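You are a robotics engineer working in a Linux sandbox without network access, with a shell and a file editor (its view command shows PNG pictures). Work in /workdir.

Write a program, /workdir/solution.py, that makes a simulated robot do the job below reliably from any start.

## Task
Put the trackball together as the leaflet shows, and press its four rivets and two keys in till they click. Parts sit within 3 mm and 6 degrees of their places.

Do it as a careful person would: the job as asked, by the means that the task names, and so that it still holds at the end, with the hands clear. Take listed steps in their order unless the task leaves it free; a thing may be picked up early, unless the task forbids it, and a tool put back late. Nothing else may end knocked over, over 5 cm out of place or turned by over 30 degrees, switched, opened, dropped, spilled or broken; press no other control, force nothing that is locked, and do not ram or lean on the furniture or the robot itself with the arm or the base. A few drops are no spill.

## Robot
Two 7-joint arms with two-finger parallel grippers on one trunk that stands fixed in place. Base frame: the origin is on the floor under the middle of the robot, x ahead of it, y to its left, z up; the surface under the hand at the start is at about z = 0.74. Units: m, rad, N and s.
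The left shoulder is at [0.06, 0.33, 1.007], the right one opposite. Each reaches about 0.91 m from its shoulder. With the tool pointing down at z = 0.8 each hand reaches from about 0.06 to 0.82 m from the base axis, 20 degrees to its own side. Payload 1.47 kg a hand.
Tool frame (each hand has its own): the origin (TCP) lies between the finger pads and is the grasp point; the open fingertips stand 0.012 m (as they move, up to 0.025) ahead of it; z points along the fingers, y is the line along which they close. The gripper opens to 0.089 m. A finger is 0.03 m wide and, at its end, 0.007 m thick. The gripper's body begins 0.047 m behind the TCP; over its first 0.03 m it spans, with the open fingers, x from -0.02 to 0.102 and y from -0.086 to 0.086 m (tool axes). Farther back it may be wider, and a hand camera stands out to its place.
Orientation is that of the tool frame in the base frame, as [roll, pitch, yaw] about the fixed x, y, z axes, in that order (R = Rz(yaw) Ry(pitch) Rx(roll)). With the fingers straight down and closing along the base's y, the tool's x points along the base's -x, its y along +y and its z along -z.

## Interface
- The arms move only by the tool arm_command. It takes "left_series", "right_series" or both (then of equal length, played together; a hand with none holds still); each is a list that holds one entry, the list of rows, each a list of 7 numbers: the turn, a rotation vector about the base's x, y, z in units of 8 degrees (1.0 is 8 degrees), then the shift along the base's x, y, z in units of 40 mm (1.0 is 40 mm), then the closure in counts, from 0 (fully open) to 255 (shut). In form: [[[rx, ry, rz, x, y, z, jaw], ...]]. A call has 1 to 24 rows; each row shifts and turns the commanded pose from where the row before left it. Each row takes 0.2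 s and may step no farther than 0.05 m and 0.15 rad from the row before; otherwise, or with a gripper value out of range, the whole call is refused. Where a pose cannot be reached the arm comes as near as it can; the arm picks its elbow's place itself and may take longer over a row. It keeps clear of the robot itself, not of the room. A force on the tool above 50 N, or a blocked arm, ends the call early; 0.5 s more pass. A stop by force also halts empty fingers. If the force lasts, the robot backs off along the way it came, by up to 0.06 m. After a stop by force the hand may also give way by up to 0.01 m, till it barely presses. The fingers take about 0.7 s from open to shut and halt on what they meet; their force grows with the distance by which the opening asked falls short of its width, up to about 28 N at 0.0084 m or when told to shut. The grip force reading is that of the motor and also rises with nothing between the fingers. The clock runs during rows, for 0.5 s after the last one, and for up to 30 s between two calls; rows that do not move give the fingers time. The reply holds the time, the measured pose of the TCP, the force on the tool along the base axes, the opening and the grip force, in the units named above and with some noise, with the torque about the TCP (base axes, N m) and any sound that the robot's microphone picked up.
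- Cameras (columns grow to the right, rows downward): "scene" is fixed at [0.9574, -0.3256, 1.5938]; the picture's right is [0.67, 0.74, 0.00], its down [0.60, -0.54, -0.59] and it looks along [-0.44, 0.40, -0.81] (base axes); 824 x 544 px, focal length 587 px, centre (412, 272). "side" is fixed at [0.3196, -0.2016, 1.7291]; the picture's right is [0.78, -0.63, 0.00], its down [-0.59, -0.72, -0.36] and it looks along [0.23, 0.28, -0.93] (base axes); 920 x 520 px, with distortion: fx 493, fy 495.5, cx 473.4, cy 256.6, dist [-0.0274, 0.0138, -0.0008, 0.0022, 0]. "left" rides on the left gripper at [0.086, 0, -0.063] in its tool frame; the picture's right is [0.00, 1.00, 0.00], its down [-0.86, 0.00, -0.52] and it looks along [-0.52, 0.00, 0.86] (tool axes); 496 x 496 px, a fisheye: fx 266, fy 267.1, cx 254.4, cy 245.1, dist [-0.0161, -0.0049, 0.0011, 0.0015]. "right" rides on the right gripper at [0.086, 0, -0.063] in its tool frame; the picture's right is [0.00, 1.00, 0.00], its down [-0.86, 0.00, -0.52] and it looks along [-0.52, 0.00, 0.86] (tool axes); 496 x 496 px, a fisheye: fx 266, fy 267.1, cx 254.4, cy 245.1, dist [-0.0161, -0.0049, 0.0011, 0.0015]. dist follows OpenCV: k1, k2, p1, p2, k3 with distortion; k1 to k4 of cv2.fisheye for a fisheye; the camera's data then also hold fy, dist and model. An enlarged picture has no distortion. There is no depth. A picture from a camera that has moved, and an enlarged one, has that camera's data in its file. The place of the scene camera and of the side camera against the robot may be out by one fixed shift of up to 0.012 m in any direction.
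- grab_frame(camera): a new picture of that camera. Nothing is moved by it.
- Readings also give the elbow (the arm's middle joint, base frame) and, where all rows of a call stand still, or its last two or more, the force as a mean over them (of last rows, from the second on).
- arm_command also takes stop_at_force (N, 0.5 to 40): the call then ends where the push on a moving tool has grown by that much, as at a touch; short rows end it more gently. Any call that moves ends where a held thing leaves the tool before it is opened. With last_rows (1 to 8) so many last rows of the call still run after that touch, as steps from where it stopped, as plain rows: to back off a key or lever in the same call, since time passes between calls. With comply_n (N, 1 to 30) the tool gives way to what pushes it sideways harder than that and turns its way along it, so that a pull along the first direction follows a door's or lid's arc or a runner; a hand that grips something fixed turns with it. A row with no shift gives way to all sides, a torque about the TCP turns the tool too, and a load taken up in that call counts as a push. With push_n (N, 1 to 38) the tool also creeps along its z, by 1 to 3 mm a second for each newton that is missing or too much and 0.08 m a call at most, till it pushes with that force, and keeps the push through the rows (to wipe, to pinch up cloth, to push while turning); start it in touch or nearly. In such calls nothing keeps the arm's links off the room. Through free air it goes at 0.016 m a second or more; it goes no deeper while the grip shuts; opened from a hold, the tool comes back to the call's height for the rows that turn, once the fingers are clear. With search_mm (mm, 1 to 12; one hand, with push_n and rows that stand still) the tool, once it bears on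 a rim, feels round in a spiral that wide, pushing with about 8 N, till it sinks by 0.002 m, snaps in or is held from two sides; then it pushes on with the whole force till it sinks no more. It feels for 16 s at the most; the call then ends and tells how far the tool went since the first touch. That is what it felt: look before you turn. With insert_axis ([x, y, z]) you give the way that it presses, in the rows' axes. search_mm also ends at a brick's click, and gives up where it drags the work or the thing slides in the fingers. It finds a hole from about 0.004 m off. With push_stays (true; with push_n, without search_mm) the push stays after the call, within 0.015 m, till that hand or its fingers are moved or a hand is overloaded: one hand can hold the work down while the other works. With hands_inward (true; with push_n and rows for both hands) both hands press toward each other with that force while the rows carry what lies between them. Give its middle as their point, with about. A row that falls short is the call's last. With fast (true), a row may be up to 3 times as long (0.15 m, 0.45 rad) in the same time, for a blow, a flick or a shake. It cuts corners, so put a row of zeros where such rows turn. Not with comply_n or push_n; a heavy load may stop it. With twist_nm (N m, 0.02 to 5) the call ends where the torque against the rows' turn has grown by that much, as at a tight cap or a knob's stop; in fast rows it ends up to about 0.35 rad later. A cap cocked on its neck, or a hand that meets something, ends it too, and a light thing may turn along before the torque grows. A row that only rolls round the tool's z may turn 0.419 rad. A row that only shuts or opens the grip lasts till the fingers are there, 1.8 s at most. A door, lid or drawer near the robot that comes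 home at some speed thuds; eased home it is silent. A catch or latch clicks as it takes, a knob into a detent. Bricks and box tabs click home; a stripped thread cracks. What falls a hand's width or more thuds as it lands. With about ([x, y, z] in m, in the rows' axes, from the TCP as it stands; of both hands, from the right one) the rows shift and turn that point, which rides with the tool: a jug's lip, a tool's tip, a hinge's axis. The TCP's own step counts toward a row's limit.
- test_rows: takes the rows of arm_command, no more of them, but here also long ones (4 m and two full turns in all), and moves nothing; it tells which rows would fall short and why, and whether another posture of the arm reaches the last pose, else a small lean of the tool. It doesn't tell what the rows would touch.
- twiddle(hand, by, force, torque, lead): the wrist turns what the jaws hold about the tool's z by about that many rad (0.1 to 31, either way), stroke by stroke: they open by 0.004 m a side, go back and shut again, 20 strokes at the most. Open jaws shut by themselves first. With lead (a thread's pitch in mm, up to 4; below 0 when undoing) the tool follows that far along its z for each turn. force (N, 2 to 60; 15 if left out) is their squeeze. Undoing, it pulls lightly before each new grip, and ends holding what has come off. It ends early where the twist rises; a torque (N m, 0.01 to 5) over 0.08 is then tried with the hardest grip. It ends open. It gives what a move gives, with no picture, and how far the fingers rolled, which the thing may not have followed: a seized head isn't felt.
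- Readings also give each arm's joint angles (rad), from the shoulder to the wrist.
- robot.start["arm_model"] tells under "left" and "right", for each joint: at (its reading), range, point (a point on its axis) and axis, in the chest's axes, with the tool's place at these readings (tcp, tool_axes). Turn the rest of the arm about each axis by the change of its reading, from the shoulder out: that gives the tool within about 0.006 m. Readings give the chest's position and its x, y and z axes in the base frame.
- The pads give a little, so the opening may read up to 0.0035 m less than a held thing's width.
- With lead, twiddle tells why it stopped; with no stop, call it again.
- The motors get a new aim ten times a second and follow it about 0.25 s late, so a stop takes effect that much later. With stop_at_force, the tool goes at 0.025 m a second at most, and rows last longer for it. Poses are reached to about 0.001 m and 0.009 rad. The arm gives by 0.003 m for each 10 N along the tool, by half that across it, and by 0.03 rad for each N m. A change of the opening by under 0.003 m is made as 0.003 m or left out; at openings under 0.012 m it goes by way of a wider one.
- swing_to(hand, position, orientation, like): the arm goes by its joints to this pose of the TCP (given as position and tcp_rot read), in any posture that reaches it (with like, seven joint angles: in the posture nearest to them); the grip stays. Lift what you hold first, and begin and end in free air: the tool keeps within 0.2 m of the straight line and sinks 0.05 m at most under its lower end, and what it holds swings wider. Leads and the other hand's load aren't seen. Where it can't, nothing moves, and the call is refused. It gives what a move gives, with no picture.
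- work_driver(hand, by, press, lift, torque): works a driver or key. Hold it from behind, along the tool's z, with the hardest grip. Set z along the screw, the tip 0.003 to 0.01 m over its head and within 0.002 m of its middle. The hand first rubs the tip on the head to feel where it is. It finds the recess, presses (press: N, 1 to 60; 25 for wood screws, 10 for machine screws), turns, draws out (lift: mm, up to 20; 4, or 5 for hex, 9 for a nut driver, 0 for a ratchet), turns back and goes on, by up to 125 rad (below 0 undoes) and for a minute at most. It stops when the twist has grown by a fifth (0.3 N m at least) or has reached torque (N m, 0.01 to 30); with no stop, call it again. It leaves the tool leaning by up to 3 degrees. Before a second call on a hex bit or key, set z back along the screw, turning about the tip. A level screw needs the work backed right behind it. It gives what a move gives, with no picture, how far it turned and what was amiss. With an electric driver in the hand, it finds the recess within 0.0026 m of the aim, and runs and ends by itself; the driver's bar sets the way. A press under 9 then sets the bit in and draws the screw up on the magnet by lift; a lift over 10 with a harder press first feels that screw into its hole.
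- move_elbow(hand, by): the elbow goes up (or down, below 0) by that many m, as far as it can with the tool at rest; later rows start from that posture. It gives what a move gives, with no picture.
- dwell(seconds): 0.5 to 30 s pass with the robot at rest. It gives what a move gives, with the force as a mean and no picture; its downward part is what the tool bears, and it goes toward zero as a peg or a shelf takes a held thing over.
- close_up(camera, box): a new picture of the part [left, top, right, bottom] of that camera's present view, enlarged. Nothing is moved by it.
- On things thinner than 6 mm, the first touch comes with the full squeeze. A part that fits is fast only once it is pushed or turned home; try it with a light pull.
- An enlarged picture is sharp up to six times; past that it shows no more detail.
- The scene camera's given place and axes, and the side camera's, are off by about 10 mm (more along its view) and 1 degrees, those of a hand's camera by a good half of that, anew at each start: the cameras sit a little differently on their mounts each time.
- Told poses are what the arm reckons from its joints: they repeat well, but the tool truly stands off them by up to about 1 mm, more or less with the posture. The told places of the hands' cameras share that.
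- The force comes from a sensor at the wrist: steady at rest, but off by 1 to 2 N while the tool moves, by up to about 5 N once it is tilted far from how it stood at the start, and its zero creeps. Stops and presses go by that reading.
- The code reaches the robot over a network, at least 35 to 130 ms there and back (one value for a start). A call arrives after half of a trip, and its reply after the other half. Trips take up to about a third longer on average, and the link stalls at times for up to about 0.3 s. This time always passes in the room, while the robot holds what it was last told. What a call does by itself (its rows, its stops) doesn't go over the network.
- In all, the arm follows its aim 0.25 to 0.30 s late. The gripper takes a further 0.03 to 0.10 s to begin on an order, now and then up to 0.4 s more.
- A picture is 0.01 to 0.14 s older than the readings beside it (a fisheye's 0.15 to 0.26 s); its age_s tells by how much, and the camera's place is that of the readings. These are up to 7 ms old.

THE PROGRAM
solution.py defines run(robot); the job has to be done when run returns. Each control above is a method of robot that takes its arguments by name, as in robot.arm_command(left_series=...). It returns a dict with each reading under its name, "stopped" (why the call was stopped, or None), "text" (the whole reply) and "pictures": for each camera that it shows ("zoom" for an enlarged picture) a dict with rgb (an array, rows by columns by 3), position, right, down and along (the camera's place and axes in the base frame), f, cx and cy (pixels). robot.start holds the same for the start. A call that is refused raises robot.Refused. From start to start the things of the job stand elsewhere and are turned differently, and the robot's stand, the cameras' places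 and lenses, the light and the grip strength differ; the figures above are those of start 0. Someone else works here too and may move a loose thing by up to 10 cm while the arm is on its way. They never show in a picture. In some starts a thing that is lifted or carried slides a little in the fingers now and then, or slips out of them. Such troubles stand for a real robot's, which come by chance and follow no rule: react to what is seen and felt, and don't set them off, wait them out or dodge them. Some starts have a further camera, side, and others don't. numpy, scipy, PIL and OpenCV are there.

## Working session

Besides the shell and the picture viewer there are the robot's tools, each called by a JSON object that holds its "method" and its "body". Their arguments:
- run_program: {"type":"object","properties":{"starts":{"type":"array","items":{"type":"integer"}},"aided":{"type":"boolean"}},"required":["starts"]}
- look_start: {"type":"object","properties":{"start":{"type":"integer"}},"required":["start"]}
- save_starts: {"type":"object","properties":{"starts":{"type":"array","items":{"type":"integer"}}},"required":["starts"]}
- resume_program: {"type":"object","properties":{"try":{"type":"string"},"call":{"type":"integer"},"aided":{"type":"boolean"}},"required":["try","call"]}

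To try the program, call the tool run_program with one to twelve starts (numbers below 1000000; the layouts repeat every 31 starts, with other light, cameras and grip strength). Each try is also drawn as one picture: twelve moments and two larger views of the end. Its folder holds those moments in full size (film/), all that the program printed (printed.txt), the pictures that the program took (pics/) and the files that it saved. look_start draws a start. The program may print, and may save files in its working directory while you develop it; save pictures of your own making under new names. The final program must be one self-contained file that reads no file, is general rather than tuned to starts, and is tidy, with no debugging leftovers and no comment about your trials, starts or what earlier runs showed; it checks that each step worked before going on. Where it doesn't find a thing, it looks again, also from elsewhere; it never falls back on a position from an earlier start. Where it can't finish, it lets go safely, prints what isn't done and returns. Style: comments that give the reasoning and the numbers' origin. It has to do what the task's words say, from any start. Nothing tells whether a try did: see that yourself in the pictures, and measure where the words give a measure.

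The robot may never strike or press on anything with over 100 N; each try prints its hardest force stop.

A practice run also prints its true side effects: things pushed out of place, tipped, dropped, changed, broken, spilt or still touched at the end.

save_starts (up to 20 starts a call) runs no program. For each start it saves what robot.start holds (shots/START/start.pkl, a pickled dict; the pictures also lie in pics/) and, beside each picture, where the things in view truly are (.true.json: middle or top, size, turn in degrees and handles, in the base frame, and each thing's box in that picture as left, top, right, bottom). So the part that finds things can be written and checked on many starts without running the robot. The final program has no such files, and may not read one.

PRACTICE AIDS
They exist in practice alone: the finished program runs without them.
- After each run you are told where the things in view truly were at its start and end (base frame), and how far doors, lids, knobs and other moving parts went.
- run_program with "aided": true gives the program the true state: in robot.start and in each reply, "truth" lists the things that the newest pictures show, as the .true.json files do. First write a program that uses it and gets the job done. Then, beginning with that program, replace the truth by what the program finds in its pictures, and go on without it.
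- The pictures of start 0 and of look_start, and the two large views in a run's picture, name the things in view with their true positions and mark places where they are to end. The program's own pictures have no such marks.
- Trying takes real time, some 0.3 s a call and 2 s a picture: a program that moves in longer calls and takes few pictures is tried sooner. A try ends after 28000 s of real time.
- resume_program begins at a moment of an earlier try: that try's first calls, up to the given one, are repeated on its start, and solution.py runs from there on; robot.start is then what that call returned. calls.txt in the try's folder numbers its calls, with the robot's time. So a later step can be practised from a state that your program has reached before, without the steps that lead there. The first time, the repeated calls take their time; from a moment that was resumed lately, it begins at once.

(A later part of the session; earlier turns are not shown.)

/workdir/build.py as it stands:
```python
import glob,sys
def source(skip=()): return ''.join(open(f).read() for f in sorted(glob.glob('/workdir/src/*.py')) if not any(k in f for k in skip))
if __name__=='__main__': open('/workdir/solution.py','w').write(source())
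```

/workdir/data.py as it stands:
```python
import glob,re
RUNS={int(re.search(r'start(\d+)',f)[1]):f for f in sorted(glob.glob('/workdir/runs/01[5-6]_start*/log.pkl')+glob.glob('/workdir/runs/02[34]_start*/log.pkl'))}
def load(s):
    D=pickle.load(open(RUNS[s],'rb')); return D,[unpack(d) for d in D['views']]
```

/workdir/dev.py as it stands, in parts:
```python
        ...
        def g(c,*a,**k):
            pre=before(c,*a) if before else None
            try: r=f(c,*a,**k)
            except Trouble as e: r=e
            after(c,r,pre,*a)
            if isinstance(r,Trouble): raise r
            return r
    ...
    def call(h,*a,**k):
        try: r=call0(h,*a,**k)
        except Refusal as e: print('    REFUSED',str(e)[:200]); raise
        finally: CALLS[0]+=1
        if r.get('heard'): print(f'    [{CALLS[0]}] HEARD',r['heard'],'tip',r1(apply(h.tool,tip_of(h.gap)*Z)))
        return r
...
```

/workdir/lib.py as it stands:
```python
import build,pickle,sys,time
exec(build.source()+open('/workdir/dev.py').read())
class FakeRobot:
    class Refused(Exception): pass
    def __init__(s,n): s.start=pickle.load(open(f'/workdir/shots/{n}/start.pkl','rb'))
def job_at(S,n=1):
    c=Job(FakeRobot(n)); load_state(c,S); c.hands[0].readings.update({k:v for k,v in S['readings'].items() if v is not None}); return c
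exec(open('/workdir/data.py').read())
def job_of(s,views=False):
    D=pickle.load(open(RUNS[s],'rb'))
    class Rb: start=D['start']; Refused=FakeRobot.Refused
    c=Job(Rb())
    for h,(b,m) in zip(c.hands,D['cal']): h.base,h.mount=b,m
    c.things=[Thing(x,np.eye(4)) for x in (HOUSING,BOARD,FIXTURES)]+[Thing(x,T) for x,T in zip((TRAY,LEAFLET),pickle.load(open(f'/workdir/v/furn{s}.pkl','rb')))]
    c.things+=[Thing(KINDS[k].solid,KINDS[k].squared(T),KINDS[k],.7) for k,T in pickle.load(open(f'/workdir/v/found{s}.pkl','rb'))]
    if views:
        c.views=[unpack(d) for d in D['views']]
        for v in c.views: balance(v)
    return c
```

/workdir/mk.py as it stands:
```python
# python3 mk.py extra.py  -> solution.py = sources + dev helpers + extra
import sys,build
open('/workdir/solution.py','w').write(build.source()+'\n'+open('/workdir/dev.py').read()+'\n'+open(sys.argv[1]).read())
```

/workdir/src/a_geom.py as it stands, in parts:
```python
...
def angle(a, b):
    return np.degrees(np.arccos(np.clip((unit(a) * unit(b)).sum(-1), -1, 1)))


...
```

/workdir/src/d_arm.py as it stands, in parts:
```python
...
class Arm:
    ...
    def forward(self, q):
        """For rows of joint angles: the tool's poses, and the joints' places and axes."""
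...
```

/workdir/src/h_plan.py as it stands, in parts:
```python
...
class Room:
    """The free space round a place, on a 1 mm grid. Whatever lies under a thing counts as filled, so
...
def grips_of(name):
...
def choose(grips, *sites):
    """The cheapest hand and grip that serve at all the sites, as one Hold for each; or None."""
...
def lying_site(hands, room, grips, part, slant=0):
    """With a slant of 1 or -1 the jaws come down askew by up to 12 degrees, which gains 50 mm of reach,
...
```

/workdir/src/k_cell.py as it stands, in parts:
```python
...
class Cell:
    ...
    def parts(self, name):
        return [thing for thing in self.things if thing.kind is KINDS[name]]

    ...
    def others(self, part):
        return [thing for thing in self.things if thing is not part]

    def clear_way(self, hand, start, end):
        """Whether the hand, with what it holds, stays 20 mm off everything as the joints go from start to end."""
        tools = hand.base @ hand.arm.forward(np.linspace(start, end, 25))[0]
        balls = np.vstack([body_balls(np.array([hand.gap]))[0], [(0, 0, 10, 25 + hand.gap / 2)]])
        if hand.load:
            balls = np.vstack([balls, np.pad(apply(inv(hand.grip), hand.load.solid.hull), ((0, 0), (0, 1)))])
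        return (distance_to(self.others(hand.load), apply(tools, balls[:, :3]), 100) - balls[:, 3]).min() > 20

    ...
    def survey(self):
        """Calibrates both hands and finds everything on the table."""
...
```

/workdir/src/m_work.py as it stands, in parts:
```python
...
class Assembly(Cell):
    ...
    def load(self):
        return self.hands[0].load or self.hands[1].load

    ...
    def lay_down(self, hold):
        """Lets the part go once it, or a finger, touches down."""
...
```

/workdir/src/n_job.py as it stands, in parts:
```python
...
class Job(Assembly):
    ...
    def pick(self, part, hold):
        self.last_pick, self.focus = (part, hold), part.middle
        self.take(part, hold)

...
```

```bash
cd /workdir && sed 's/  */ /g' runs/027_start32/log.txt | cut -c1-330
```

```text
1 32 sensor left [ 0.5 0.8 -0.1 1.1 -0.1 1.1 -2.4] [0.4 0.9 0.1 0.9 0.2 1.2 2. ]
 rows 18 s 5.0 None [-0.6 -2.1 -1.2 0.2 -0.2 0. ] [ 0.3 0.8 0.3 1. -0.4 1.1 -2.3]
 swing OK [0.4 0.8 0. 1. 0.2 1.2 2. ]
1 32 sensor left [ 0.6 1. -0.1 0.8 -0.2 0.9 0.5] [0.1 0.4 0.2 1.8 0.9 0.9 1.3]
 rows 18 s 4.3 None [-0.5 -0.1 -0.6 -0.3 -0. -0.1] [ 0.5 1. 0.1 0.8 -0.3 0.9 0.6]
 swing OK [0.1 0.4 0.2 1.8 0.9 0.9 1.3]
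2 32 sensor left [0.4 0.1 0. 2.2 0.7 0.8 1.5] [ 1.1 0.2 0.1 2.7 1.1 -0.9 -0.3]
 rows 4 s 1.4 None [ 0.7 -0.6 0.5 0.3 0. -0.1] [0.2 0.1 0.3 2.2 0.7 0.7 1.5]
 swing OK [ 1. 0.2 0.2 2.7 1.1 -0.9 -0.3]
2 32 sensor left [0.4 0.1 0. 2.2 0.7 0.8 1.5] [ 0.8 0.1 0.1 2.9 0.4 -0.9 -0.1]
 rows 24 s 5.4 None [ 0. -0. -0.6 -0.1 -0.1 -0.2] [ 0.7 0.1 -0.3 2.2 0.8 0.8 1.5]
 swing OK [ 0.9 0.1 -0.1 2.9 0.4 -0.9 -0.1]
2 32 switch left [ 0.4 0.2 0. 2.7 -0.4 -0.8 0.1] [ 0.7 0.2 -0. 2.1 -0.6 0.5 -2. ]
 rows 4 s 1.5 None [-0.3 0.6 -0.6 -0.1 -0. -0.1] [ 0.7 0.2 -0.2 2.7 -0.4 -0.8 0.1]
 swing OK [ 0.6 0.2 0. 2.1 -0.6 0.5 -2. ]
1 36 encoder left [ 0.3 -0.1 0. 2.4 -0.3 0.5 -0.9] [0.1 0.8 0.2 1. 0.4 1.2 1.7]
 rows 15 s 3.7 None [ 0.9 -0.9 0.7 -0. 0.2 -0.2] [ 0.5 -0.1 -0.1 2.4 -0.4 0.5 -0.8]
 swing OK [0.1 0.8 0.1 1. 0.4 1.2 1.7]
1 36 switch left [ 0.2 0.8 -0.1 1.2 -0.2 0.6 -2.7] [0.1 0.6 0.2 1.4 0.5 1. 1.6]
 rows 54 s 12.7 None [-0.5 -0.2 -0.4 -0.3 0. 0.2] [-0.1 0.9 0.5 1.1 -0.8 0.8 -2.4]
 swing OK [0.1 0.6 0.2 1.4 0.5 1. 1.6]
2 36 rivet left [ 0.8 1.1 0.5 1.2 1.3 -1.3 -1. ] [ 0.7 0.6 -0.1 1.4 -0.3 0.9 -2.1]
 rows 27 s 6.9 None [-0.2 -0. -0.5 -0.3 0.2 0.1] [ 2. 1.6 -1.4 1.8 0.9 0.3 0.8]
 the left arm was stopped: stopped (left hand): the force on the tool passed its limit at 59 N (the readings are from after the stop); the commanded pose is now the measured one [ 1.7 1.3 -1.1 1.7 0.6 0.5 0.1]
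 test 27 every row is in reach
 rows 27 s 6.8 None [ 0.2 1.2 -2. 0.5 -0.6 1.1] [ 1. 0.6 -0.5 1.4 0. 0.9 -2.3]
1 35 switch left [ 0.2 1. -0. 0.7 -0.1 1.2 -2.8] [0.5 0.7 0.1 1.2 0.2 1.1 2.1]
 rows 8 s 3.0 None [-0.4 1.7 0.9 -0.2 0.2 -0.1] [ 0.3 1. -0.3 0.7 0.2 1.2 -2.8]
 swing OK [0.5 0.7 0. 1.2 0.2 1.1 2.1]
2 35 switch left [0.1 0.2 0.1 2. 0.6 0.9 1.4] [ 0.9 0.2 0. 2.7 0.8 -0.9 -0.2]
 rows 8 s 2.2 None [ 0.8 0.5 -0.4 0.1 0.3 0.1] [0.1 0.2 0.1 2. 0.6 0.9 1.4]
 swing OK [ 0.9 0.2 0. 2.7 0.8 -0.9 -0.2]
2 41 switch left [ 1.1 0.3 0.1 2.4 1.5 -1. -0.5] [0.4 0.6 0.2 1.5 0.5 0.9 1.8]
 rows 3 s 1.4 None [ 0.4 0.2 0.7 -0.1 0.2 -0.2] [ 1.1 0.3 0.1 2.4 1.5 -1. -0.5]
 swing OK [0.4 0.6 0.2 1.5 0.5 0.9 1.8]
1 41 rivet left [0.4 0.6 0. 1.4 0.1 1. 2.7] [ 0.3 0.7 0.1 1.9 -0.2 -0.4 0.1]
 rows 8 s 2.3 None [ 0.1 0.4 -0.2 0.2 0.2 0.2] [ 0.5 0.6 -0.2 1.4 0.2 1. 2.6]
 swing OK [ 0.4 0.7 0.1 1.9 -0.2 -0.4 0.1]
1 42 encoder left [ 0.3 1.1 -0.2 0.5 -0.1 1.4 -1.6] [0.6 0.8 0. 1. 0. 1.3 2.1]
 rows 17 s 4.1 None [-0.6 -0. -1. 0.3 0.2 -0.1] [ 0.2 1.1 0.2 0.5 -0.5 1.4 -1.5]
 swing OK [ 0.6 0.8 0. 1.1 -0. 1.3 2.1]
1 37 encoder left [ 0.2 1. -0.1 1.1 -0.1 0.3 0.1] [0.2 0.9 0.1 0.8 0.2 1.3 1.8]
 rows 18 s 4.3 None [-0.1 -0.4 0.2 -0.3 0.2 0. ] [ 0.1 1. 0.1 1. -0.5 0.3 0.3]
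 swing OK [0.2 0.9 0.1 0.8 0.2 1.3 1.8]
2 38 rivet left [ 0.9 0.5 -0.1 1.5 -0.2 1. 1. ] [ 0.1 0.8 0.2 1.6 -1.3 -0.4 -2.3]
 rows 16 s 4.0 None [ 0.5 -0.3 -0.3 -0.1 0. 0.1] [ 0.7 0.6 0.2 1.5 -0.3 1. 1.1]
 swing OK [ 0.1 0.8 0.2 1.5 -1.4 -0.5 -2.2]
 rows 24 s 5.6 None [ 0.2 0.3 1.8 -0. -0.1 -0.2] [-0.3 -0.8 -0.1 2.4 -0. 1.5 -2.4]
2 32 switch right [0.6 0.1 0. 2.2 0.7 0.6 1.9] [ 0.9 0.6 0.2 1.9 1.4 -0.9 -0.7]
 rows 36 s 8.9 None [ 0.4 0.3 0.1 -0.1 -0.1 0.1] [-0.5 0.2 1.1 2.2 0.4 0.5 2. ]
 swing OK [ 0.9 0.6 0.2 1.9 1.4 -0.9 -0.7]
2 32 switch right [ 1. 0.3 -0.1 1.8 -0.5 1.2 -1.2] [ 0.9 0.6 0.2 1.9 1.4 -0.9 -0.7]
 rows 27 s 6.9 None [ 0.5 0.9 0.6 -0.3 0.2 -0. ] [ 1.4 0.4 -0.5 1.8 -0.4 1.1 -1.3]
 swing OK [ 0.9 0.6 0.2 1.9 1.4 -0.9 -0.7]
2 36 rivet right [ 0.8 0.3 -0.1 2.5 0.8 -0.7 -0.3] [0.3 0.4 0.1 1.9 0.3 0.4 2.5]
 rows 3 s 1.3 None [-0.1 -0.3 -0.3 0.2 0.2 0.2] [ 0.6 0.3 0.1 2.4 0.9 -0.8 -0.4]
 swing OK [0.4 0.4 0.1 1.9 0.4 0.4 2.5]
2 36 rivet right [ 0.8 0.2 -0.1 2.3 1.2 -0.5 -0.7] [0.2 0.4 0.3 1.9 0.8 0.4 1.8]
 rows 26 s 6.6 None [ 0. 0.1 -0.6 0.1 0.1 -0.2] [ 1.7 0.4 -1.3 2.5 -0.1 -0.3 0.7]
 swing OK [0.2 0.4 0.3 1.9 0.8 0.4 1.8]
2 36 rivet right [ 0.8 0.2 -0.1 2.3 1.3 -0.5 -0.8] [0.2 0.4 0.3 1.9 0.8 0.4 1.8]
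 rows 22 s 5.0 None [ 0.4 0.9 0.9 -0. -0.2 -0.6] [ 1.6 0.3 -1.1 2.5 0.6 -0.3 -0. ]
 swing OK [0.2 0.4 0.3 1.9 0.8 0.4 1.8]
2 36 rivet right [ 0.8 0.3 -0.1 2.5 0.8 -0.7 -0.3] [0.3 0.4 0.2 1.8 0.5 0.6 2.1]
 rows 27 s 6.8 None [-0.2 1.2 0.5 0.2 0.4 -0. ] [ 1.4 0.4 -0.8 2.5 0.5 -0.6 0.1]
 swing OK [0.3 0.4 0.1 1.8 0.5 0.6 2.1]
2 36 rivet right [ 0.7 0.3 -0.1 2.5 0.7 -0.8 -0.2] [0.3 0.4 0.1 1.9 0.3 0.4 2.5]
 rows 30 s 7.4 None [-0.6 1.2 0.9 -0.1 0. -0.1] [ 1.6 0.5 -1.1 2.6 0.3 -0.6 0.4]
 swing OK [0.4 0.4 0.1 1.9 0.3 0.4 2.5]
2 39 sensor right [ 1.1 0.3 -0.1 1.9 -0.6 1. -1.3] [ 1.1 0.5 0.4 2.2 1.6 -1.2 -0.5]
 rows 48 s 10.9 None [ 1.4 0.1 0.7 -0.3 0.2 -0.1] [ 0.4 0.3 0.7 1.9 -0.8 1.2 -1.1]
 swing OK [ 1.1 0.5 0.4 2.2 1.6 -1.2 -0.5]
2 41 rivet right [-0.6 0.2 -0. 2.5 -1.4 -0.8 0.6] [ 0.7 0.5 -0.1 1.6 -0.3 1. -1.8]
 rows 21 s 4.9 None [ 1.1 0.4 -0.3 -0.1 0.3 0.1] [-0.3 0.2 -0.4 2.5 -1.4 -0.8 0.6]
 swing OK [ 0.7 0.5 -0.1 1.6 -0.3 1. -1.8]
2 41 rivet right [-0.6 0.1 -0. 2.5 -1.5 -0.7 0.7] [ 0.9 0.6 -0.2 1.5 -0.6 1.2 -1.3]
 rows 28 s 7.1 None [0.3 0.6 0.2 0.1 0.2 0.1] [-2.1 0.6 1.5 2.7 -1. -0.2 -0. ]
 swing OK [ 0.9 0.6 -0.2 1.4 -0.7 1.2 -1.3]
2 41 rivet right [-0.6 0.2 -0.1 2.4 -1.6 -0.7 0.8] [ 0.9 0.6 -0.2 1.5 -0.6 1.2 -1.3]
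 rows 27 s 8.6 stopped in row 3 (right hand): the arm was blocked (forearm on something outside); the commanded pose is now the measured one [-15.4 -33.5 6.4 6.4 0.5 -4.2] [-1.9 0.6 1.5 2.6 -1.2 -0.1 0.1]
 swing OK [ 0.9 0.6 -0.2 1.4 -0.7 1.2 -1.3]
1 41 rivet right [0.3 0.7 0.2 1.3 0.4 0.7 2.2] [ 0.5 0.8 -0. 1.1 -0.1 0.9 -2.9]
 rows 42 s 9.8 None [-0.1 0.8 -0.3 -0.2 0.1 0. ] [ 0.6 0.8 -0.4 1.3 0.9 0.8 2. ]
 swing OK [ 0.4 0.8 0.1 1.1 -0.1 0.9 -2.9]
2 42 rivet right [ 1. 0.2 0. 2.6 1.3 -0.9 -0.3] [ 0.9 0.4 -0.1 1.8 -0.6 0.9 -1.5]
 rows 33 s 7.9 None [ 0.7 -0. -0.3 -0.2 -0.1 -0.1] [ 0.7 0.2 0.3 2.6 1.3 -1. -0.4]
 swing OK [ 0.9 0.4 -0.1 1.8 -0.6 0.9 -1.5]
2 42 rivet right [ 0.9 0.1 0.1 2.5 1.6 -0.7 -0.8] [ 1. 0.4 -0.2 1.8 -0.8 0.9 -1.3]
 rows 27 s 7.5 None [ 0.1 -1.6 -0.3 -0.1 -0.1 -0.5] [ 1.4 0.2 -0.5 2.4 1.7 -0.6 -0.8]
 swing OK [ 1. 0.4 -0.1 1.8 -0.8 0.9 -1.3]
2 42 rivet right [ 0.9 0.3 0.1 2.5 1.4 -0.9 -0.4] [ 0.9 0.4 -0.1 1.8 -0.6 0.9 -1.5]
 rows 31 s 7.6 None [ 0.4 -0.2 -0.1 -0.1 -0.1 0.3] [ 1.6 0.3 -0.6 2.5 1.5 -0.8 -0.4]
 swing OK [ 0.9 0.4 -0.1 1.8 -0.6 0.9 -1.5]
2 42 rivet right [ 0.8 0.2 -0. 2.7 0.9 -0.8 -0.3] [ 0.9 0.4 -0.1 1.8 -0.6 0.9 -1.5]
 rows 29 s 7.5 None [ 0.7 1.2 -0.5 -0.1 0.1 0.2] [ 1. 0.2 -0.3 2.7 0.9 -0.8 -0.2]
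 swing OK [ 0.9 0.4 -0.1 1.8 -0.6 0.9 -1.5]
2 42 rivet right [ 0.4 -0.1 0. 2.4 -0.7 0.4 -2.1] [ 0.8 0.6 0.5 2.1 1.8 -1.4 -0.5]
 rows 6 s 1.9 None [ 0.1 0.1 -0.1 0.2 0.1 -0.1] [ 0.6 -0.1 -0.2 2.4 -0.7 0.4 -2. ]
 swing OK [ 0.8 0.6 0.5 2.1 1.8 -1.4 -0.5]
2 42 rivet right [ 0.4 -0.1 0. 2.4 -0.6 0.4 -2.1] [ 0.9 0. 0.1 2.9 0.8 -0.9 -0.1]
 rows 37 s 8.8 None [-1.8 1.2 -0.5 -0.1 -0. -0. ] [ 0.5 -0.1 -0. 2.4 -0.6 0.4 -2.1]
 swing OK [ 0.8 0.1 0.3 2.9 0.9 -1. -0.1]
1 37 rivet right [-0.4 0.6 0.5 2.1 -0.6 -0.3 0.1] [0.3 0.9 0. 0.9 0.1 1. 2.7]
 rows 12 s 3.8 None [ 1.2 -1.5 0.3 -0.1 0.1 -0.4] [-0.3 0.5 0.5 2. -0.8 -0.3 0.3]
 swing OK [0.3 0.9 0. 0.9 0.1 1. 2.7]
 rows 23 s 6.1 None [-0.4 2.1 -0.6 0.2 0.2 -0.1] [-1.6 -1.1 0.6 2.4 0.6 1.7 3.1]
```

```bash
cd /workdir && cat > t21.py <<'EOF'
from lib import *
D=pickle.load(open('v/swings32.pkl','rb'))+pickle.load(open('v/swings41.pkl','rb'))
c=Job(FakeRobot(1)); A={h.side:h.arm for h in c.hands}
def tilt(a,q0,q1):
    T=a.forward(np.linspace(q0,q1,40))[0]; g=T[:,2,:3]
    t=angle(g,g[0]); return '%d/%d'%(t.max(),t[-1])
def legs(a,q0,q1):
    n=int(np.abs(q1-q0).max()/2.6)+1; Q=np.linspace(q0,q1,n+1)
    return ','.join(tilt(a,u,v) for u,v in zip(Q,Q[1:]))
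seen=set()
for d in sorted(D,key=lambda d:-d['n']):
    a=A[d['side']]; key=tuple(d['q1'].round(1))
    if key in seen: continue
    seen.add(key); m0,m1=[np.r_[e[0]+e[2]/2,-0.1,0,1.8,0,1.4,e[6]] for e in (d['q0'],d['q1'])]
    s=legs(a,d['q0'],d['q1'])
    if d['n'] or max(int(x.split('/')[0]) for x in s.split(','))>18: print(d['n'],d['s'],d['call'],d['name'][:3],s,*(['| fb',legs(a,d['q0'],m0),legs(a,m1,d['q1'])] if d['n'] else []),end=' ;; ')
EOF
python3 t21.py | sed 's/  */ /g'
```

```text
2 32 296 sen 90/90 | fb 30/30 57/57 ;; 2 32 332 sen 91/91 | fb 31/31 57/57 ;; 2 32 616 swi 55/55,67/67 | fb 28/28 58/58 ;; 2 32 691 swi 54/54,67/67 | fb 28/28 58/58 ;; 2 32 820 swi 89/89 | fb 56/56 29/29 ;; 2 32 891 swi 89/89 | fb 57/57 29/29 ;; 2 36 379 riv 68/68,50/50 | fb 56/56 28/28 ;; 2 36 443 riv 87/87 | fb 12/12,63/63 18/18 ;; 2 36 480 riv 88/88 | fb 47/47 39/39 ;; 2 36 639 riv 89/88 | fb 56/56 28/28 ;; 2 39 259 sen 90/90 | fb 30/30 49/49,19/19 ;; 2 35 447 swi 89/89 | fb 30/30 57/57 ;; 2 41 233 swi 91/89 | fb 56/56 29/29 ;; 2 41 266 swi 91/88 | fb 56/56 29/29 ;; 2 41 538 riv 77/72 | fb 50/50 19/19 ;; 2 41 569 riv 89/89 | fb 47/47 40/40 ;; 2 42 566 riv 89/89 | fb 57/57 30/30 ;; 2 42 729 riv 88/88 | fb 47/47 40/40 ;; 2 42 990 riv 93/90 | fb 29/29 53/53,23/23 ;; 2 42 1121 riv 89/89 | fb 28/28 57/57 ;; 2 38 701 riv 44/44,70/70 | fb 11/11 58/58 ;; 1 32 194 sen 24/24,24/24 | fb 13/13 14/14 ;; 1 32 236 sen 74/74 | fb 27/27 45/45 ;; 1 36 109 enc 39/36 | fb 20/20 29/29 ;; 1 36 280 swi 49/49,49/49 | fb 28/28 30/30 ;; 1 35 303 swi 27/27,27/27 | fb 13/13 14/14 ;; 1 41 1024 riv 55/55,43/43 | fb 31/31 17/17 ;; 1 41 1886 riv 72/72 | fb 10/10 57/57 ;; 1 42 107 enc 20/20,7/7 | fb 15/15 2/2 ;; 1 37 107 enc 60/60 | fb 43/43 14/14 ;; 1 37 574 riv 73/72 | fb 50/50 17/17 ;; 0 32 654 swi 89/89 ;;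 0 36 75 enc 7/7,31/31 ;; 0 39 300 sen 71/71,44/44 ;; 0 39 444 cov 31/31,31/31 ;; 0 39 540 riv 71/71 ;; 0 39 588 riv 90/90 ;; 0 39 631 riv 89/89 ;; 0 35 75 enc 8/8,28/28 ;; 0 35 108 enc 30/30 ;; 0 35 270 sen 24/24,73/73 ;; 0 35 669 riv 76/72 ;; 0 41 492 riv 71/71,39/39,9/7 ;; 0 41 507 riv 51/51,37/37 ;; 0 41 687 riv 88/88 ;; 0 41 732 riv 88/88 ;; 0 41 813 riv 72/72 ;; 0 41 861 riv 72/72 ;; 0 41 1140 riv 26/26,11/11 ;; 0 37 624 riv 72/72 ;; 0 38 75 enc 16/16,23/23 ;; 0 38 378 bal 34/34,27/27 ;; 0 38 531 riv 72/72 ;; 0 38 684 riv 22/22,9/9 ;; 
```

```bash
cd /workdir && cat > r5.py <<'EOF'
def run(robot):
    c=Job(robot); H={h.side:h for h in c.hands}
    D=pickle.load(open('/workdir/v/swings32.pkl','rb'))+pickle.load(open('/workdir/v/swings41.pkl','rb'))
    log=open('log.txt','w'); seen=set(); LOG=[]
    def P(*a): print(*a,file=log,flush=True)
    c.survey()
    def go(h,q,depth=0):
        goal=h.arm.forward(q[None])[0][0]; q0=h.joints
        try:
            r=h.call("swing_to", hand=h.side, position=(goal[:3, 3] / 1000).tolist(), like=q.tolist(), orientation=Rotation.from_matrix(goal[:3, :3]).as_euler("xyz").tolist())
            LOG.append((h.side,q0,q,True,h.joints)); return 'ok' if not r['stopped'] else 'STOP'+r['stopped'][:60]
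        except Refusal as e:
            LOG.append((h.side,q0,q,False,None))
            if depth==3: return 'X'
            a=go(h,(q0+q)/2,depth+1)
            return '('+a+' '+(go(h,q,depth+1) if 'X' not in a else '-')+')'
    for side in ('left','right'):
        h=H[side]; best=None
        for part in c.parts('switch')+c.parts('key')+c.parts('rivet'):
            g=grips_of(part.kind.name); holds=choose(g,lying_site([h],Room(c.others(part),part.middle),g,part))
            if holds and (best is None or holds[0].cost<best[1].cost): best=(part,holds[0])
        c.pick(*best); P('holding',best[0].kind.name)
        for d in D:
            key=tuple((d['q1']*1.5).round())+tuple((d['q0']*1.5).round())
            if d['side']!=side or not d['n'] or key in seen: continue
            seen.add(key)
            if not c.clear_way(h,h.joints,d['q0']) or not c.clear_way(h,d['q0'],d['q1']): P('skip'); continue
            a=go(h,d['q0'])
            P(d['n'],d['s'],d['name'],side,d['q0'].round(1),d['q1'].round(1),a,'|',go(h,d['q1']),round(h.gap,1))
            pickle.dump(LOG,open('swings.pkl','wb'))
        go(h,best[1].posture); c.lay_down(best[1])
EOF
python3 mk.py r5.py
```

```text
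(no output)
```

{"method": "run_program", "body": {"starts": [33]}}

```text
start 33: the program ran to its end; ended at 475 s after 368 calls; force stops 0; side effects: none; picture: runs/028_start33/film.png
truly, at the start (base frame, m): encoder roller middle [0.556, 0.131, 0.76], turned -137.0 degrees; encoder roller middle [0.622, 0.11, 0.761], turned 123.0 degrees; idler roller middle [0.474, 0.076, 0.748], turned 69.0 degrees; optical sensor middle [0.549, 0.22, 0.766], turned 97.0 degrees; optical sensor middle [0.551, 0.285, 0.766], turned -175.0 degrees; click switch middle [0.628, 0.249, 0.76], turned -36.0 degrees; click switch middle [0.506, -0.079, 0.76], turned 173.0 degrees; yellow ball middle [0.544, -0.01, 0.779], turned 176.0 degrees; trackball cover middle [0.717, -0.213, 0.766], turned 79.0 degrees; push rivet middle [0.608, -0.327, 0.757], turned 72.0 degrees; push rivet middle [0.529, -0.295, 0.757], turned 31.0 degrees; push rivet middle [0.636, -0.356, 0.746], turned 34.0 degrees; push rivet middle [0.566, -0.366, 0.746], turned 38.0 degrees; click key middle [0.529, -0.154, 0.76], turned -177.0 degrees; click key middle [0.535, -0.25, 0.76], turned -90.0 degrees; trackball kit board middle [0.645, -0.01, 0.752], turned -90.0 degrees
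truly, at the end (base frame, m): encoder roller middle [0.556, 0.131, 0.76], turned -137.0 degrees; encoder roller middle [0.622, 0.11, 0.761], turned 123.0 degrees; idler roller middle [0.474, 0.076, 0.748], turned 69.0 degrees; optical sensor middle [0.549, 0.22, 0.766], turned 97.0 degrees; optical sensor middle [0.551, 0.285, 0.766], turned -175.0 degrees; click switch middle [0.629, 0.249, 0.76], turned -36.0 degrees; click switch middle [0.505, -0.077, 0.76], turned 173.0 degrees; yellow ball middle [0.544, -0.01, 0.779], turned 176.0 degrees; trackball cover middle [0.717, -0.213, 0.766], turned 79.0 degrees; push rivet middle [0.608, -0.327, 0.757], turned 72.0 degrees; push rivet middle [0.529, -0.295, 0.757], turned 31.0 degrees; push rivet middle [0.636, -0.356, 0.746], turned 34.0 degrees; push rivet middle [0.566, -0.366, 0.746], turned 38.0 degrees; click key middle [0.529, -0.154, 0.76], turned -177.0 degrees; click key middle [0.535, -0.25, 0.76], turned -90.0 degrees; trackball kit board middle [0.645, -0.01, 0.752], turned -90.0 degrees
```

```bash
cd /workdir && sed 's/  */ /g' runs/028_start33/log.txt | cut -c1-330
```

```text
holding switch
1 32 sensor left [ 0.5 0.8 -0.1 1.1 -0.1 1.1 -2.4] [0.4 0.9 0.1 0.9 0.2 1.2 2. ] (ok ok) | ((ok ok) (ok ok)) 12.1
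1 32 sensor left [ 0.6 1. -0.1 0.8 -0.2 0.9 0.5] [0.1 0.4 0.2 1.8 0.9 0.9 1.3] (ok ok) | (ok ok) 12.1
2 32 sensor left [0.4 0.1 0. 2.2 0.7 0.8 1.5] [ 1.1 0.2 0.1 2.7 1.1 -0.9 -0.3] ok | ((ok ok) (ok ok)) 12.1
2 32 sensor left [0.4 0.1 0. 2.2 0.7 0.8 1.5] [ 0.8 0.1 0.1 2.9 0.4 -0.9 -0.1] ((ok ok) (ok ok)) | ((ok ok) (ok ok)) 12.1
2 32 switch left [ 0.4 0.2 0. 2.7 -0.4 -0.8 0.1] [ 0.7 0.2 -0. 2.1 -0.6 0.5 -2. ] ok | ((ok ok) (ok ok)) 12.1
1 36 encoder left [ 0.3 -0.1 0. 2.4 -0.3 0.5 -0.9] [0.1 0.8 0.2 1. 0.4 1.2 1.7] ok | (ok ok) 12.1
1 36 switch left [ 0.2 0.8 -0.1 1.2 -0.2 0.6 -2.7] [0.1 0.6 0.2 1.4 0.5 1. 1.6] ((ok ok) (ok ok)) | ((ok ok) ok) 12.1
2 36 rivet left [ 0.8 1.1 0.5 1.2 1.3 -1.3 -1. ] [ 0.7 0.6 -0.1 1.4 -0.3 0.9 -2.1] (ok (ok ok)) | ((ok ok) ok) 12.1
1 35 switch left [ 0.2 1. -0. 0.7 -0.1 1.2 -2.8] [0.5 0.7 0.1 1.2 0.2 1.1 2.1] ok | ((ok ok) (ok ok)) 12.1
2 35 switch left [0.1 0.2 0.1 2. 0.6 0.9 1.4] [ 0.9 0.2 0. 2.7 0.8 -0.9 -0.2] ok | (ok (ok ok)) 12.1
2 41 switch left [ 1.1 0.3 0.1 2.4 1.5 -1. -0.5] [0.4 0.6 0.2 1.5 0.5 0.9 1.8] ok | ((ok (ok ok)) ok) 12.1
1 41 rivet left [0.4 0.6 0. 1.4 0.1 1. 2.7] [ 0.3 0.7 0.1 1.9 -0.2 -0.4 0.1] ok | (ok ok) 12.1
1 42 encoder left [ 0.3 1.1 -0.2 0.5 -0.1 1.4 -1.6] [0.6 0.8 0. 1. 0. 1.3 2.1] (ok ok) | ((ok ok) ok) 12.1
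skip
2 38 rivet left [ 0.9 0.5 -0.1 1.5 -0.2 1. 1. ] [ 0.1 0.8 0.2 1.6 -1.3 -0.4 -2.3] ok | (ok (ok (ok ok))) 12.1
holding switch
2 32 switch right [0.6 0.1 0. 2.2 0.7 0.6 1.9] [ 0.9 0.6 0.2 1.9 1.4 -0.9 -0.7] ok | ((ok ok) (ok ok)) 12.1
2 32 switch right [ 1. 0.3 -0.1 1.8 -0.5 1.2 -1.2] [ 0.9 0.6 0.2 1.9 1.4 -0.9 -0.7] ((ok ok) ok) | (ok (ok ok)) 12.1
2 36 rivet right [ 0.8 0.3 -0.1 2.5 0.8 -0.7 -0.3] [0.3 0.4 0.1 1.9 0.3 0.4 2.5] ok | ((ok ok) ok) 12.1
2 36 rivet right [ 0.8 0.2 -0.1 2.3 1.2 -0.5 -0.7] [0.2 0.4 0.3 1.9 0.8 0.4 1.8] (ok (ok (ok ok))) | ((ok ok) ok) 12.1
2 36 rivet right [ 0.8 0.3 -0.1 2.5 0.8 -0.7 -0.3] [0.3 0.4 0.2 1.8 0.5 0.6 2.1] (ok (ok ok)) | ((ok ok) ok) 12.1
2 36 rivet right [ 0.8 0.2 -0.1 2.4 1.2 -0.5 -0.7] [0.2 0.4 0.3 1.9 0.8 0.4 1.8] (ok (ok (ok ok))) | ((ok ok) ok) 12.1
2 39 sensor right [ 1.1 0.3 -0.1 1.9 -0.6 1. -1.3] [ 1.1 0.5 0.4 2.2 1.6 -1.2 -0.5] (ok ok) | ((ok (ok X)) -) 12.1
2 41 rivet right [-0.6 0.2 -0. 2.5 -1.4 -0.8 0.6] [ 0.7 0.5 -0.1 1.6 -0.3 1. -1.8] (ok ok) | ((ok (ok ok)) ok) 12.1
2 41 rivet right [-0.6 0.1 -0. 2.5 -1.5 -0.7 0.7] [ 0.9 0.6 -0.2 1.5 -0.6 1.2 -1.3] (ok ((ok ok) (ok ok))) | ((ok ok) ok) 12.1
1 41 rivet right [0.3 0.7 0.2 1.3 0.4 0.7 2.2] [ 0.5 0.8 -0. 1.1 -0.1 0.9 -2.9] (ok (ok ok)) | ((ok ok) (ok ok)) 12.1
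2 42 rivet right [ 1. 0.2 0. 2.6 1.3 -0.9 -0.3] [ 0.9 0.4 -0.1 1.8 -0.6 0.9 -1.5] (ok ok) | (ok ok) 12.1
2 42 rivet right [ 0.8 0.2 -0. 2.7 0.9 -0.8 -0.3] [ 0.9 0.4 -0.1 1.8 -0.6 0.9 -1.5] (ok ok) | (ok ok) 12.1
2 42 rivet right [ 0.8 0.2 -0. 2.6 1. -0.8 -0.3] [ 0.9 0.4 -0.1 1.8 -0.6 0.9 -1.5] ok | ok 12.1
2 42 rivet right [ 0.4 -0.1 0. 2.4 -0.7 0.4 -2.1] [ 0.8 0.6 0.5 2.1 1.8 -1.4 -0.5] ok | (ok ok) 12.1
2 42 rivet right [ 0.4 -0.1 0. 2.4 -0.6 0.4 -2.1] [ 0.9 0. 0.1 2.9 0.8 -0.9 -0.1] (ok ok) | ((ok (ok ok)) ok) 12.1
1 37 rivet right [-0.4 0.6 0.5 2.1 -0.6 -0.3 0.1] [0.3 0.9 0. 0.9 0.1 1. 2.7] ok | (ok ok) 12.1
```

```bash
cd /workdir && cat > t21.py <<'EOF'
from lib import *
L=pickle.load(open('runs/028_start33/swings.pkl','rb'))
c=Job(FakeRobot(2)); A={h.side:h.arm for h in c.hands}
R=[]
for side,q0,q1,ok,qe in L:
    T=A[side].forward(np.linspace(q0,q1,40))[0]; g=T[:,2,:3]; t=angle(g,g[0]); down=angle(T[:,:3,2],-Z)
    R.append((ok,t.max(),t[-1],np.abs(q1-q0).max(),down[0],down[-1],down.max(), 0 if qe is None else np.abs(qe-q1).max()))
R=np.array(R)
for ok in (1,0):
    r=R[R[:,0]==ok]; print(ok,len(r),'tilt',np.sort(r[:,1]).round().astype(int)[::max(1,len(r)//60)].tolist())
print(R[(R[:,0]==1)&(R[:,1]>35)].round(1)[:30]); print(R[(R[:,0]==0)&(R[:,1]<30)].round(1)[:30])
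EOF
python3 t21.py | sed 's/  */ /g'
```

```text
1 155 tilt [1, 2, 5, 7, 8, 10, 13, 14, 15, 15, 15, 16, 16, 17, 18, 18, 18, 18, 18, 19, 20, 20, 21, 24, 25, 26, 27, 27, 27, 28, 29, 30, 30, 30, 30, 30, 31, 31, 31, 32, 32, 32, 33, 33, 33, 34, 34, 34, 35, 35, 36, 37, 38, 38, 39, 40, 40, 41, 42, 43, 44, 45, 47, 48, 49, 49, 49, 50, 52, 55, 57, 59, 59, 69, 71, 82, 89, 94]
0 97 tilt [15, 15, 20, 21, 24, 24, 25, 27, 27, 27, 28, 28, 29, 30, 30, 31, 33, 33, 34, 36, 36, 38, 39, 43, 43, 44, 48, 49, 49, 49, 49, 49, 49, 49, 49, 50, 52, 52, 55, 55, 56, 56, 58, 60, 61, 61, 61, 61, 62, 62, 62, 63, 64, 64, 64, 65, 68, 69, 69, 70, 71, 72, 72, 73, 74, 74, 75, 75, 78, 79, 79, 79, 88, 88, 89, 89, 89, 89, 89, 89, 89, 90, 90, 90, 90, 90, 90, 90, 90, 90, 91, 92, 92, 94, 95, 98, 99]
[[ 1. 44.2 44.2 0.5 29.5 24.5 29.5 0. ]
 [ 1. 40.4 40.4 0.5 24.4 45.2 45.2 0. ]
 [ 1. 36.9 36.9 1.1 30.1 22.6 30.1 0.1]
 [ 1. 41.1 41.1 1.3 12.8 30.1 30.1 0. ]
 [ 1. 49. 49. 2.1 18.9 30.1 30.1 0. ]
 [ 1. 70.9 70.9 1.3 30.3 61.9 61.9 0.1]
 [ 1. 40.4 40.4 0.7 68.2 67.9 68.6 0. ]
 [ 1. 79. 79. 1.1 66.2 20. 66.2 0. ]
 [ 1. 48. 48. 0.9 29.9 31.9 31.9 0. ]
 [ 1. 40.9 40.9 0.6 59. 48.4 59. 0. ]
 [ 1. 48.7 48.7 1.2 44.1 30. 44.1 0. ]
 [ 1. 40.1 40.1 1.3 12.4 35.6 35.6 0. ]
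 [ 1. 58.9 58.9 1.3 35.6 60. 60. 0. ]
 [ 1. 49. 49. 0.9 59.8 34.7 59.8 0. ]
 [ 1. 38.6 38.6 0.9 34.9 16.4 34.9 0. ]
 [ 1. 44.8 44.8 1.6 12.7 44.1 44.1 0. ]
 [ 1. 36.1 36.1 0.8 44.1 53.6 53.6 0. ]
 [ 1. 94.4 94.4 2.5 59.9 40.4 59.9 0. ]
 [ 1. 46. 41.3 2.5 40.6 0.8 40.6 0. ]
 [ 1. 36.8 36.8 0.7 54. 60. 60. 0. ]
 [ 1. 68.7 68.7 1. 40.2 30.2 40.2 0. ]
 [ 1. 68.6 68.6 1. 30.2 40.1 40.1 0.1]
 [ 1. 38.1 38.1 0.7 58.7 50.8 58.7 0. ]
 [ 1. 50.7 50.7 1.4 44. 30. 44. 0. ]
 [ 1. 48.3 48.3 1.6 29.8 42.9 42.9 0. ]
 [ 1. 55.4 55.4 1.2 41.8 40. 41.8 0. ]
 [ 1. 57.5 57.5 1. 40.1 41.2 41.2 0. ]
 [ 1. 35.5 35.5 0.6 58.6 48.8 58.6 0. ]
 [ 1. 50.3 50.3 1.2 40.9 30. 40.9 0. ]
 [ 1. 48.6 48.6 1.4 29.8 41.1 41.1 0. ]]
[[ 0. 14.9 14.9 5.1 0.4 15. 15. 0. ]
 [ 0. 24.3 0.6 4.4 15. 15.2 15.2 0. ]
 [ 0. 24.3 24.3 2.2 15. 9.3 15. 0. ]
 [ 0. 24.5 24.5 2.2 9.3 15.2 15.2 0. ]
 [ 0. 27.7 0.8 4.8 15.7 15. 15.7 0. ]
 [ 0. 27.7 27.7 2.4 15.7 12. 15.7 0. ]
 [ 0. 27.1 27.1 2.4 12. 15. 15. 0. ]
 [ 0. 20.8 16.3 3.7 16.4 0.1 16.4 0. ]
 [ 0. 20.2 20.2 1.9 16.4 7.8 16.4 0. ]
 [ 0. 27.1 27.1 1. 60. 40.1 60. 0. ]
 [ 0. 27.1 27.1 1. 40.2 60. 60. 0. ]
 [ 0. 15.1 15.1 0.3 33.9 45.2 45.2 0. ]
 [ 0. 30. 30. 1.6 33.9 52.8 52.8 0. ]
 [ 0. 29.5 29.5 0.6 45.2 40.5 45.2 0. ]
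 [ 0. 28.9 28.9 0.6 40.8 45.1 45.1 0. ]]
```

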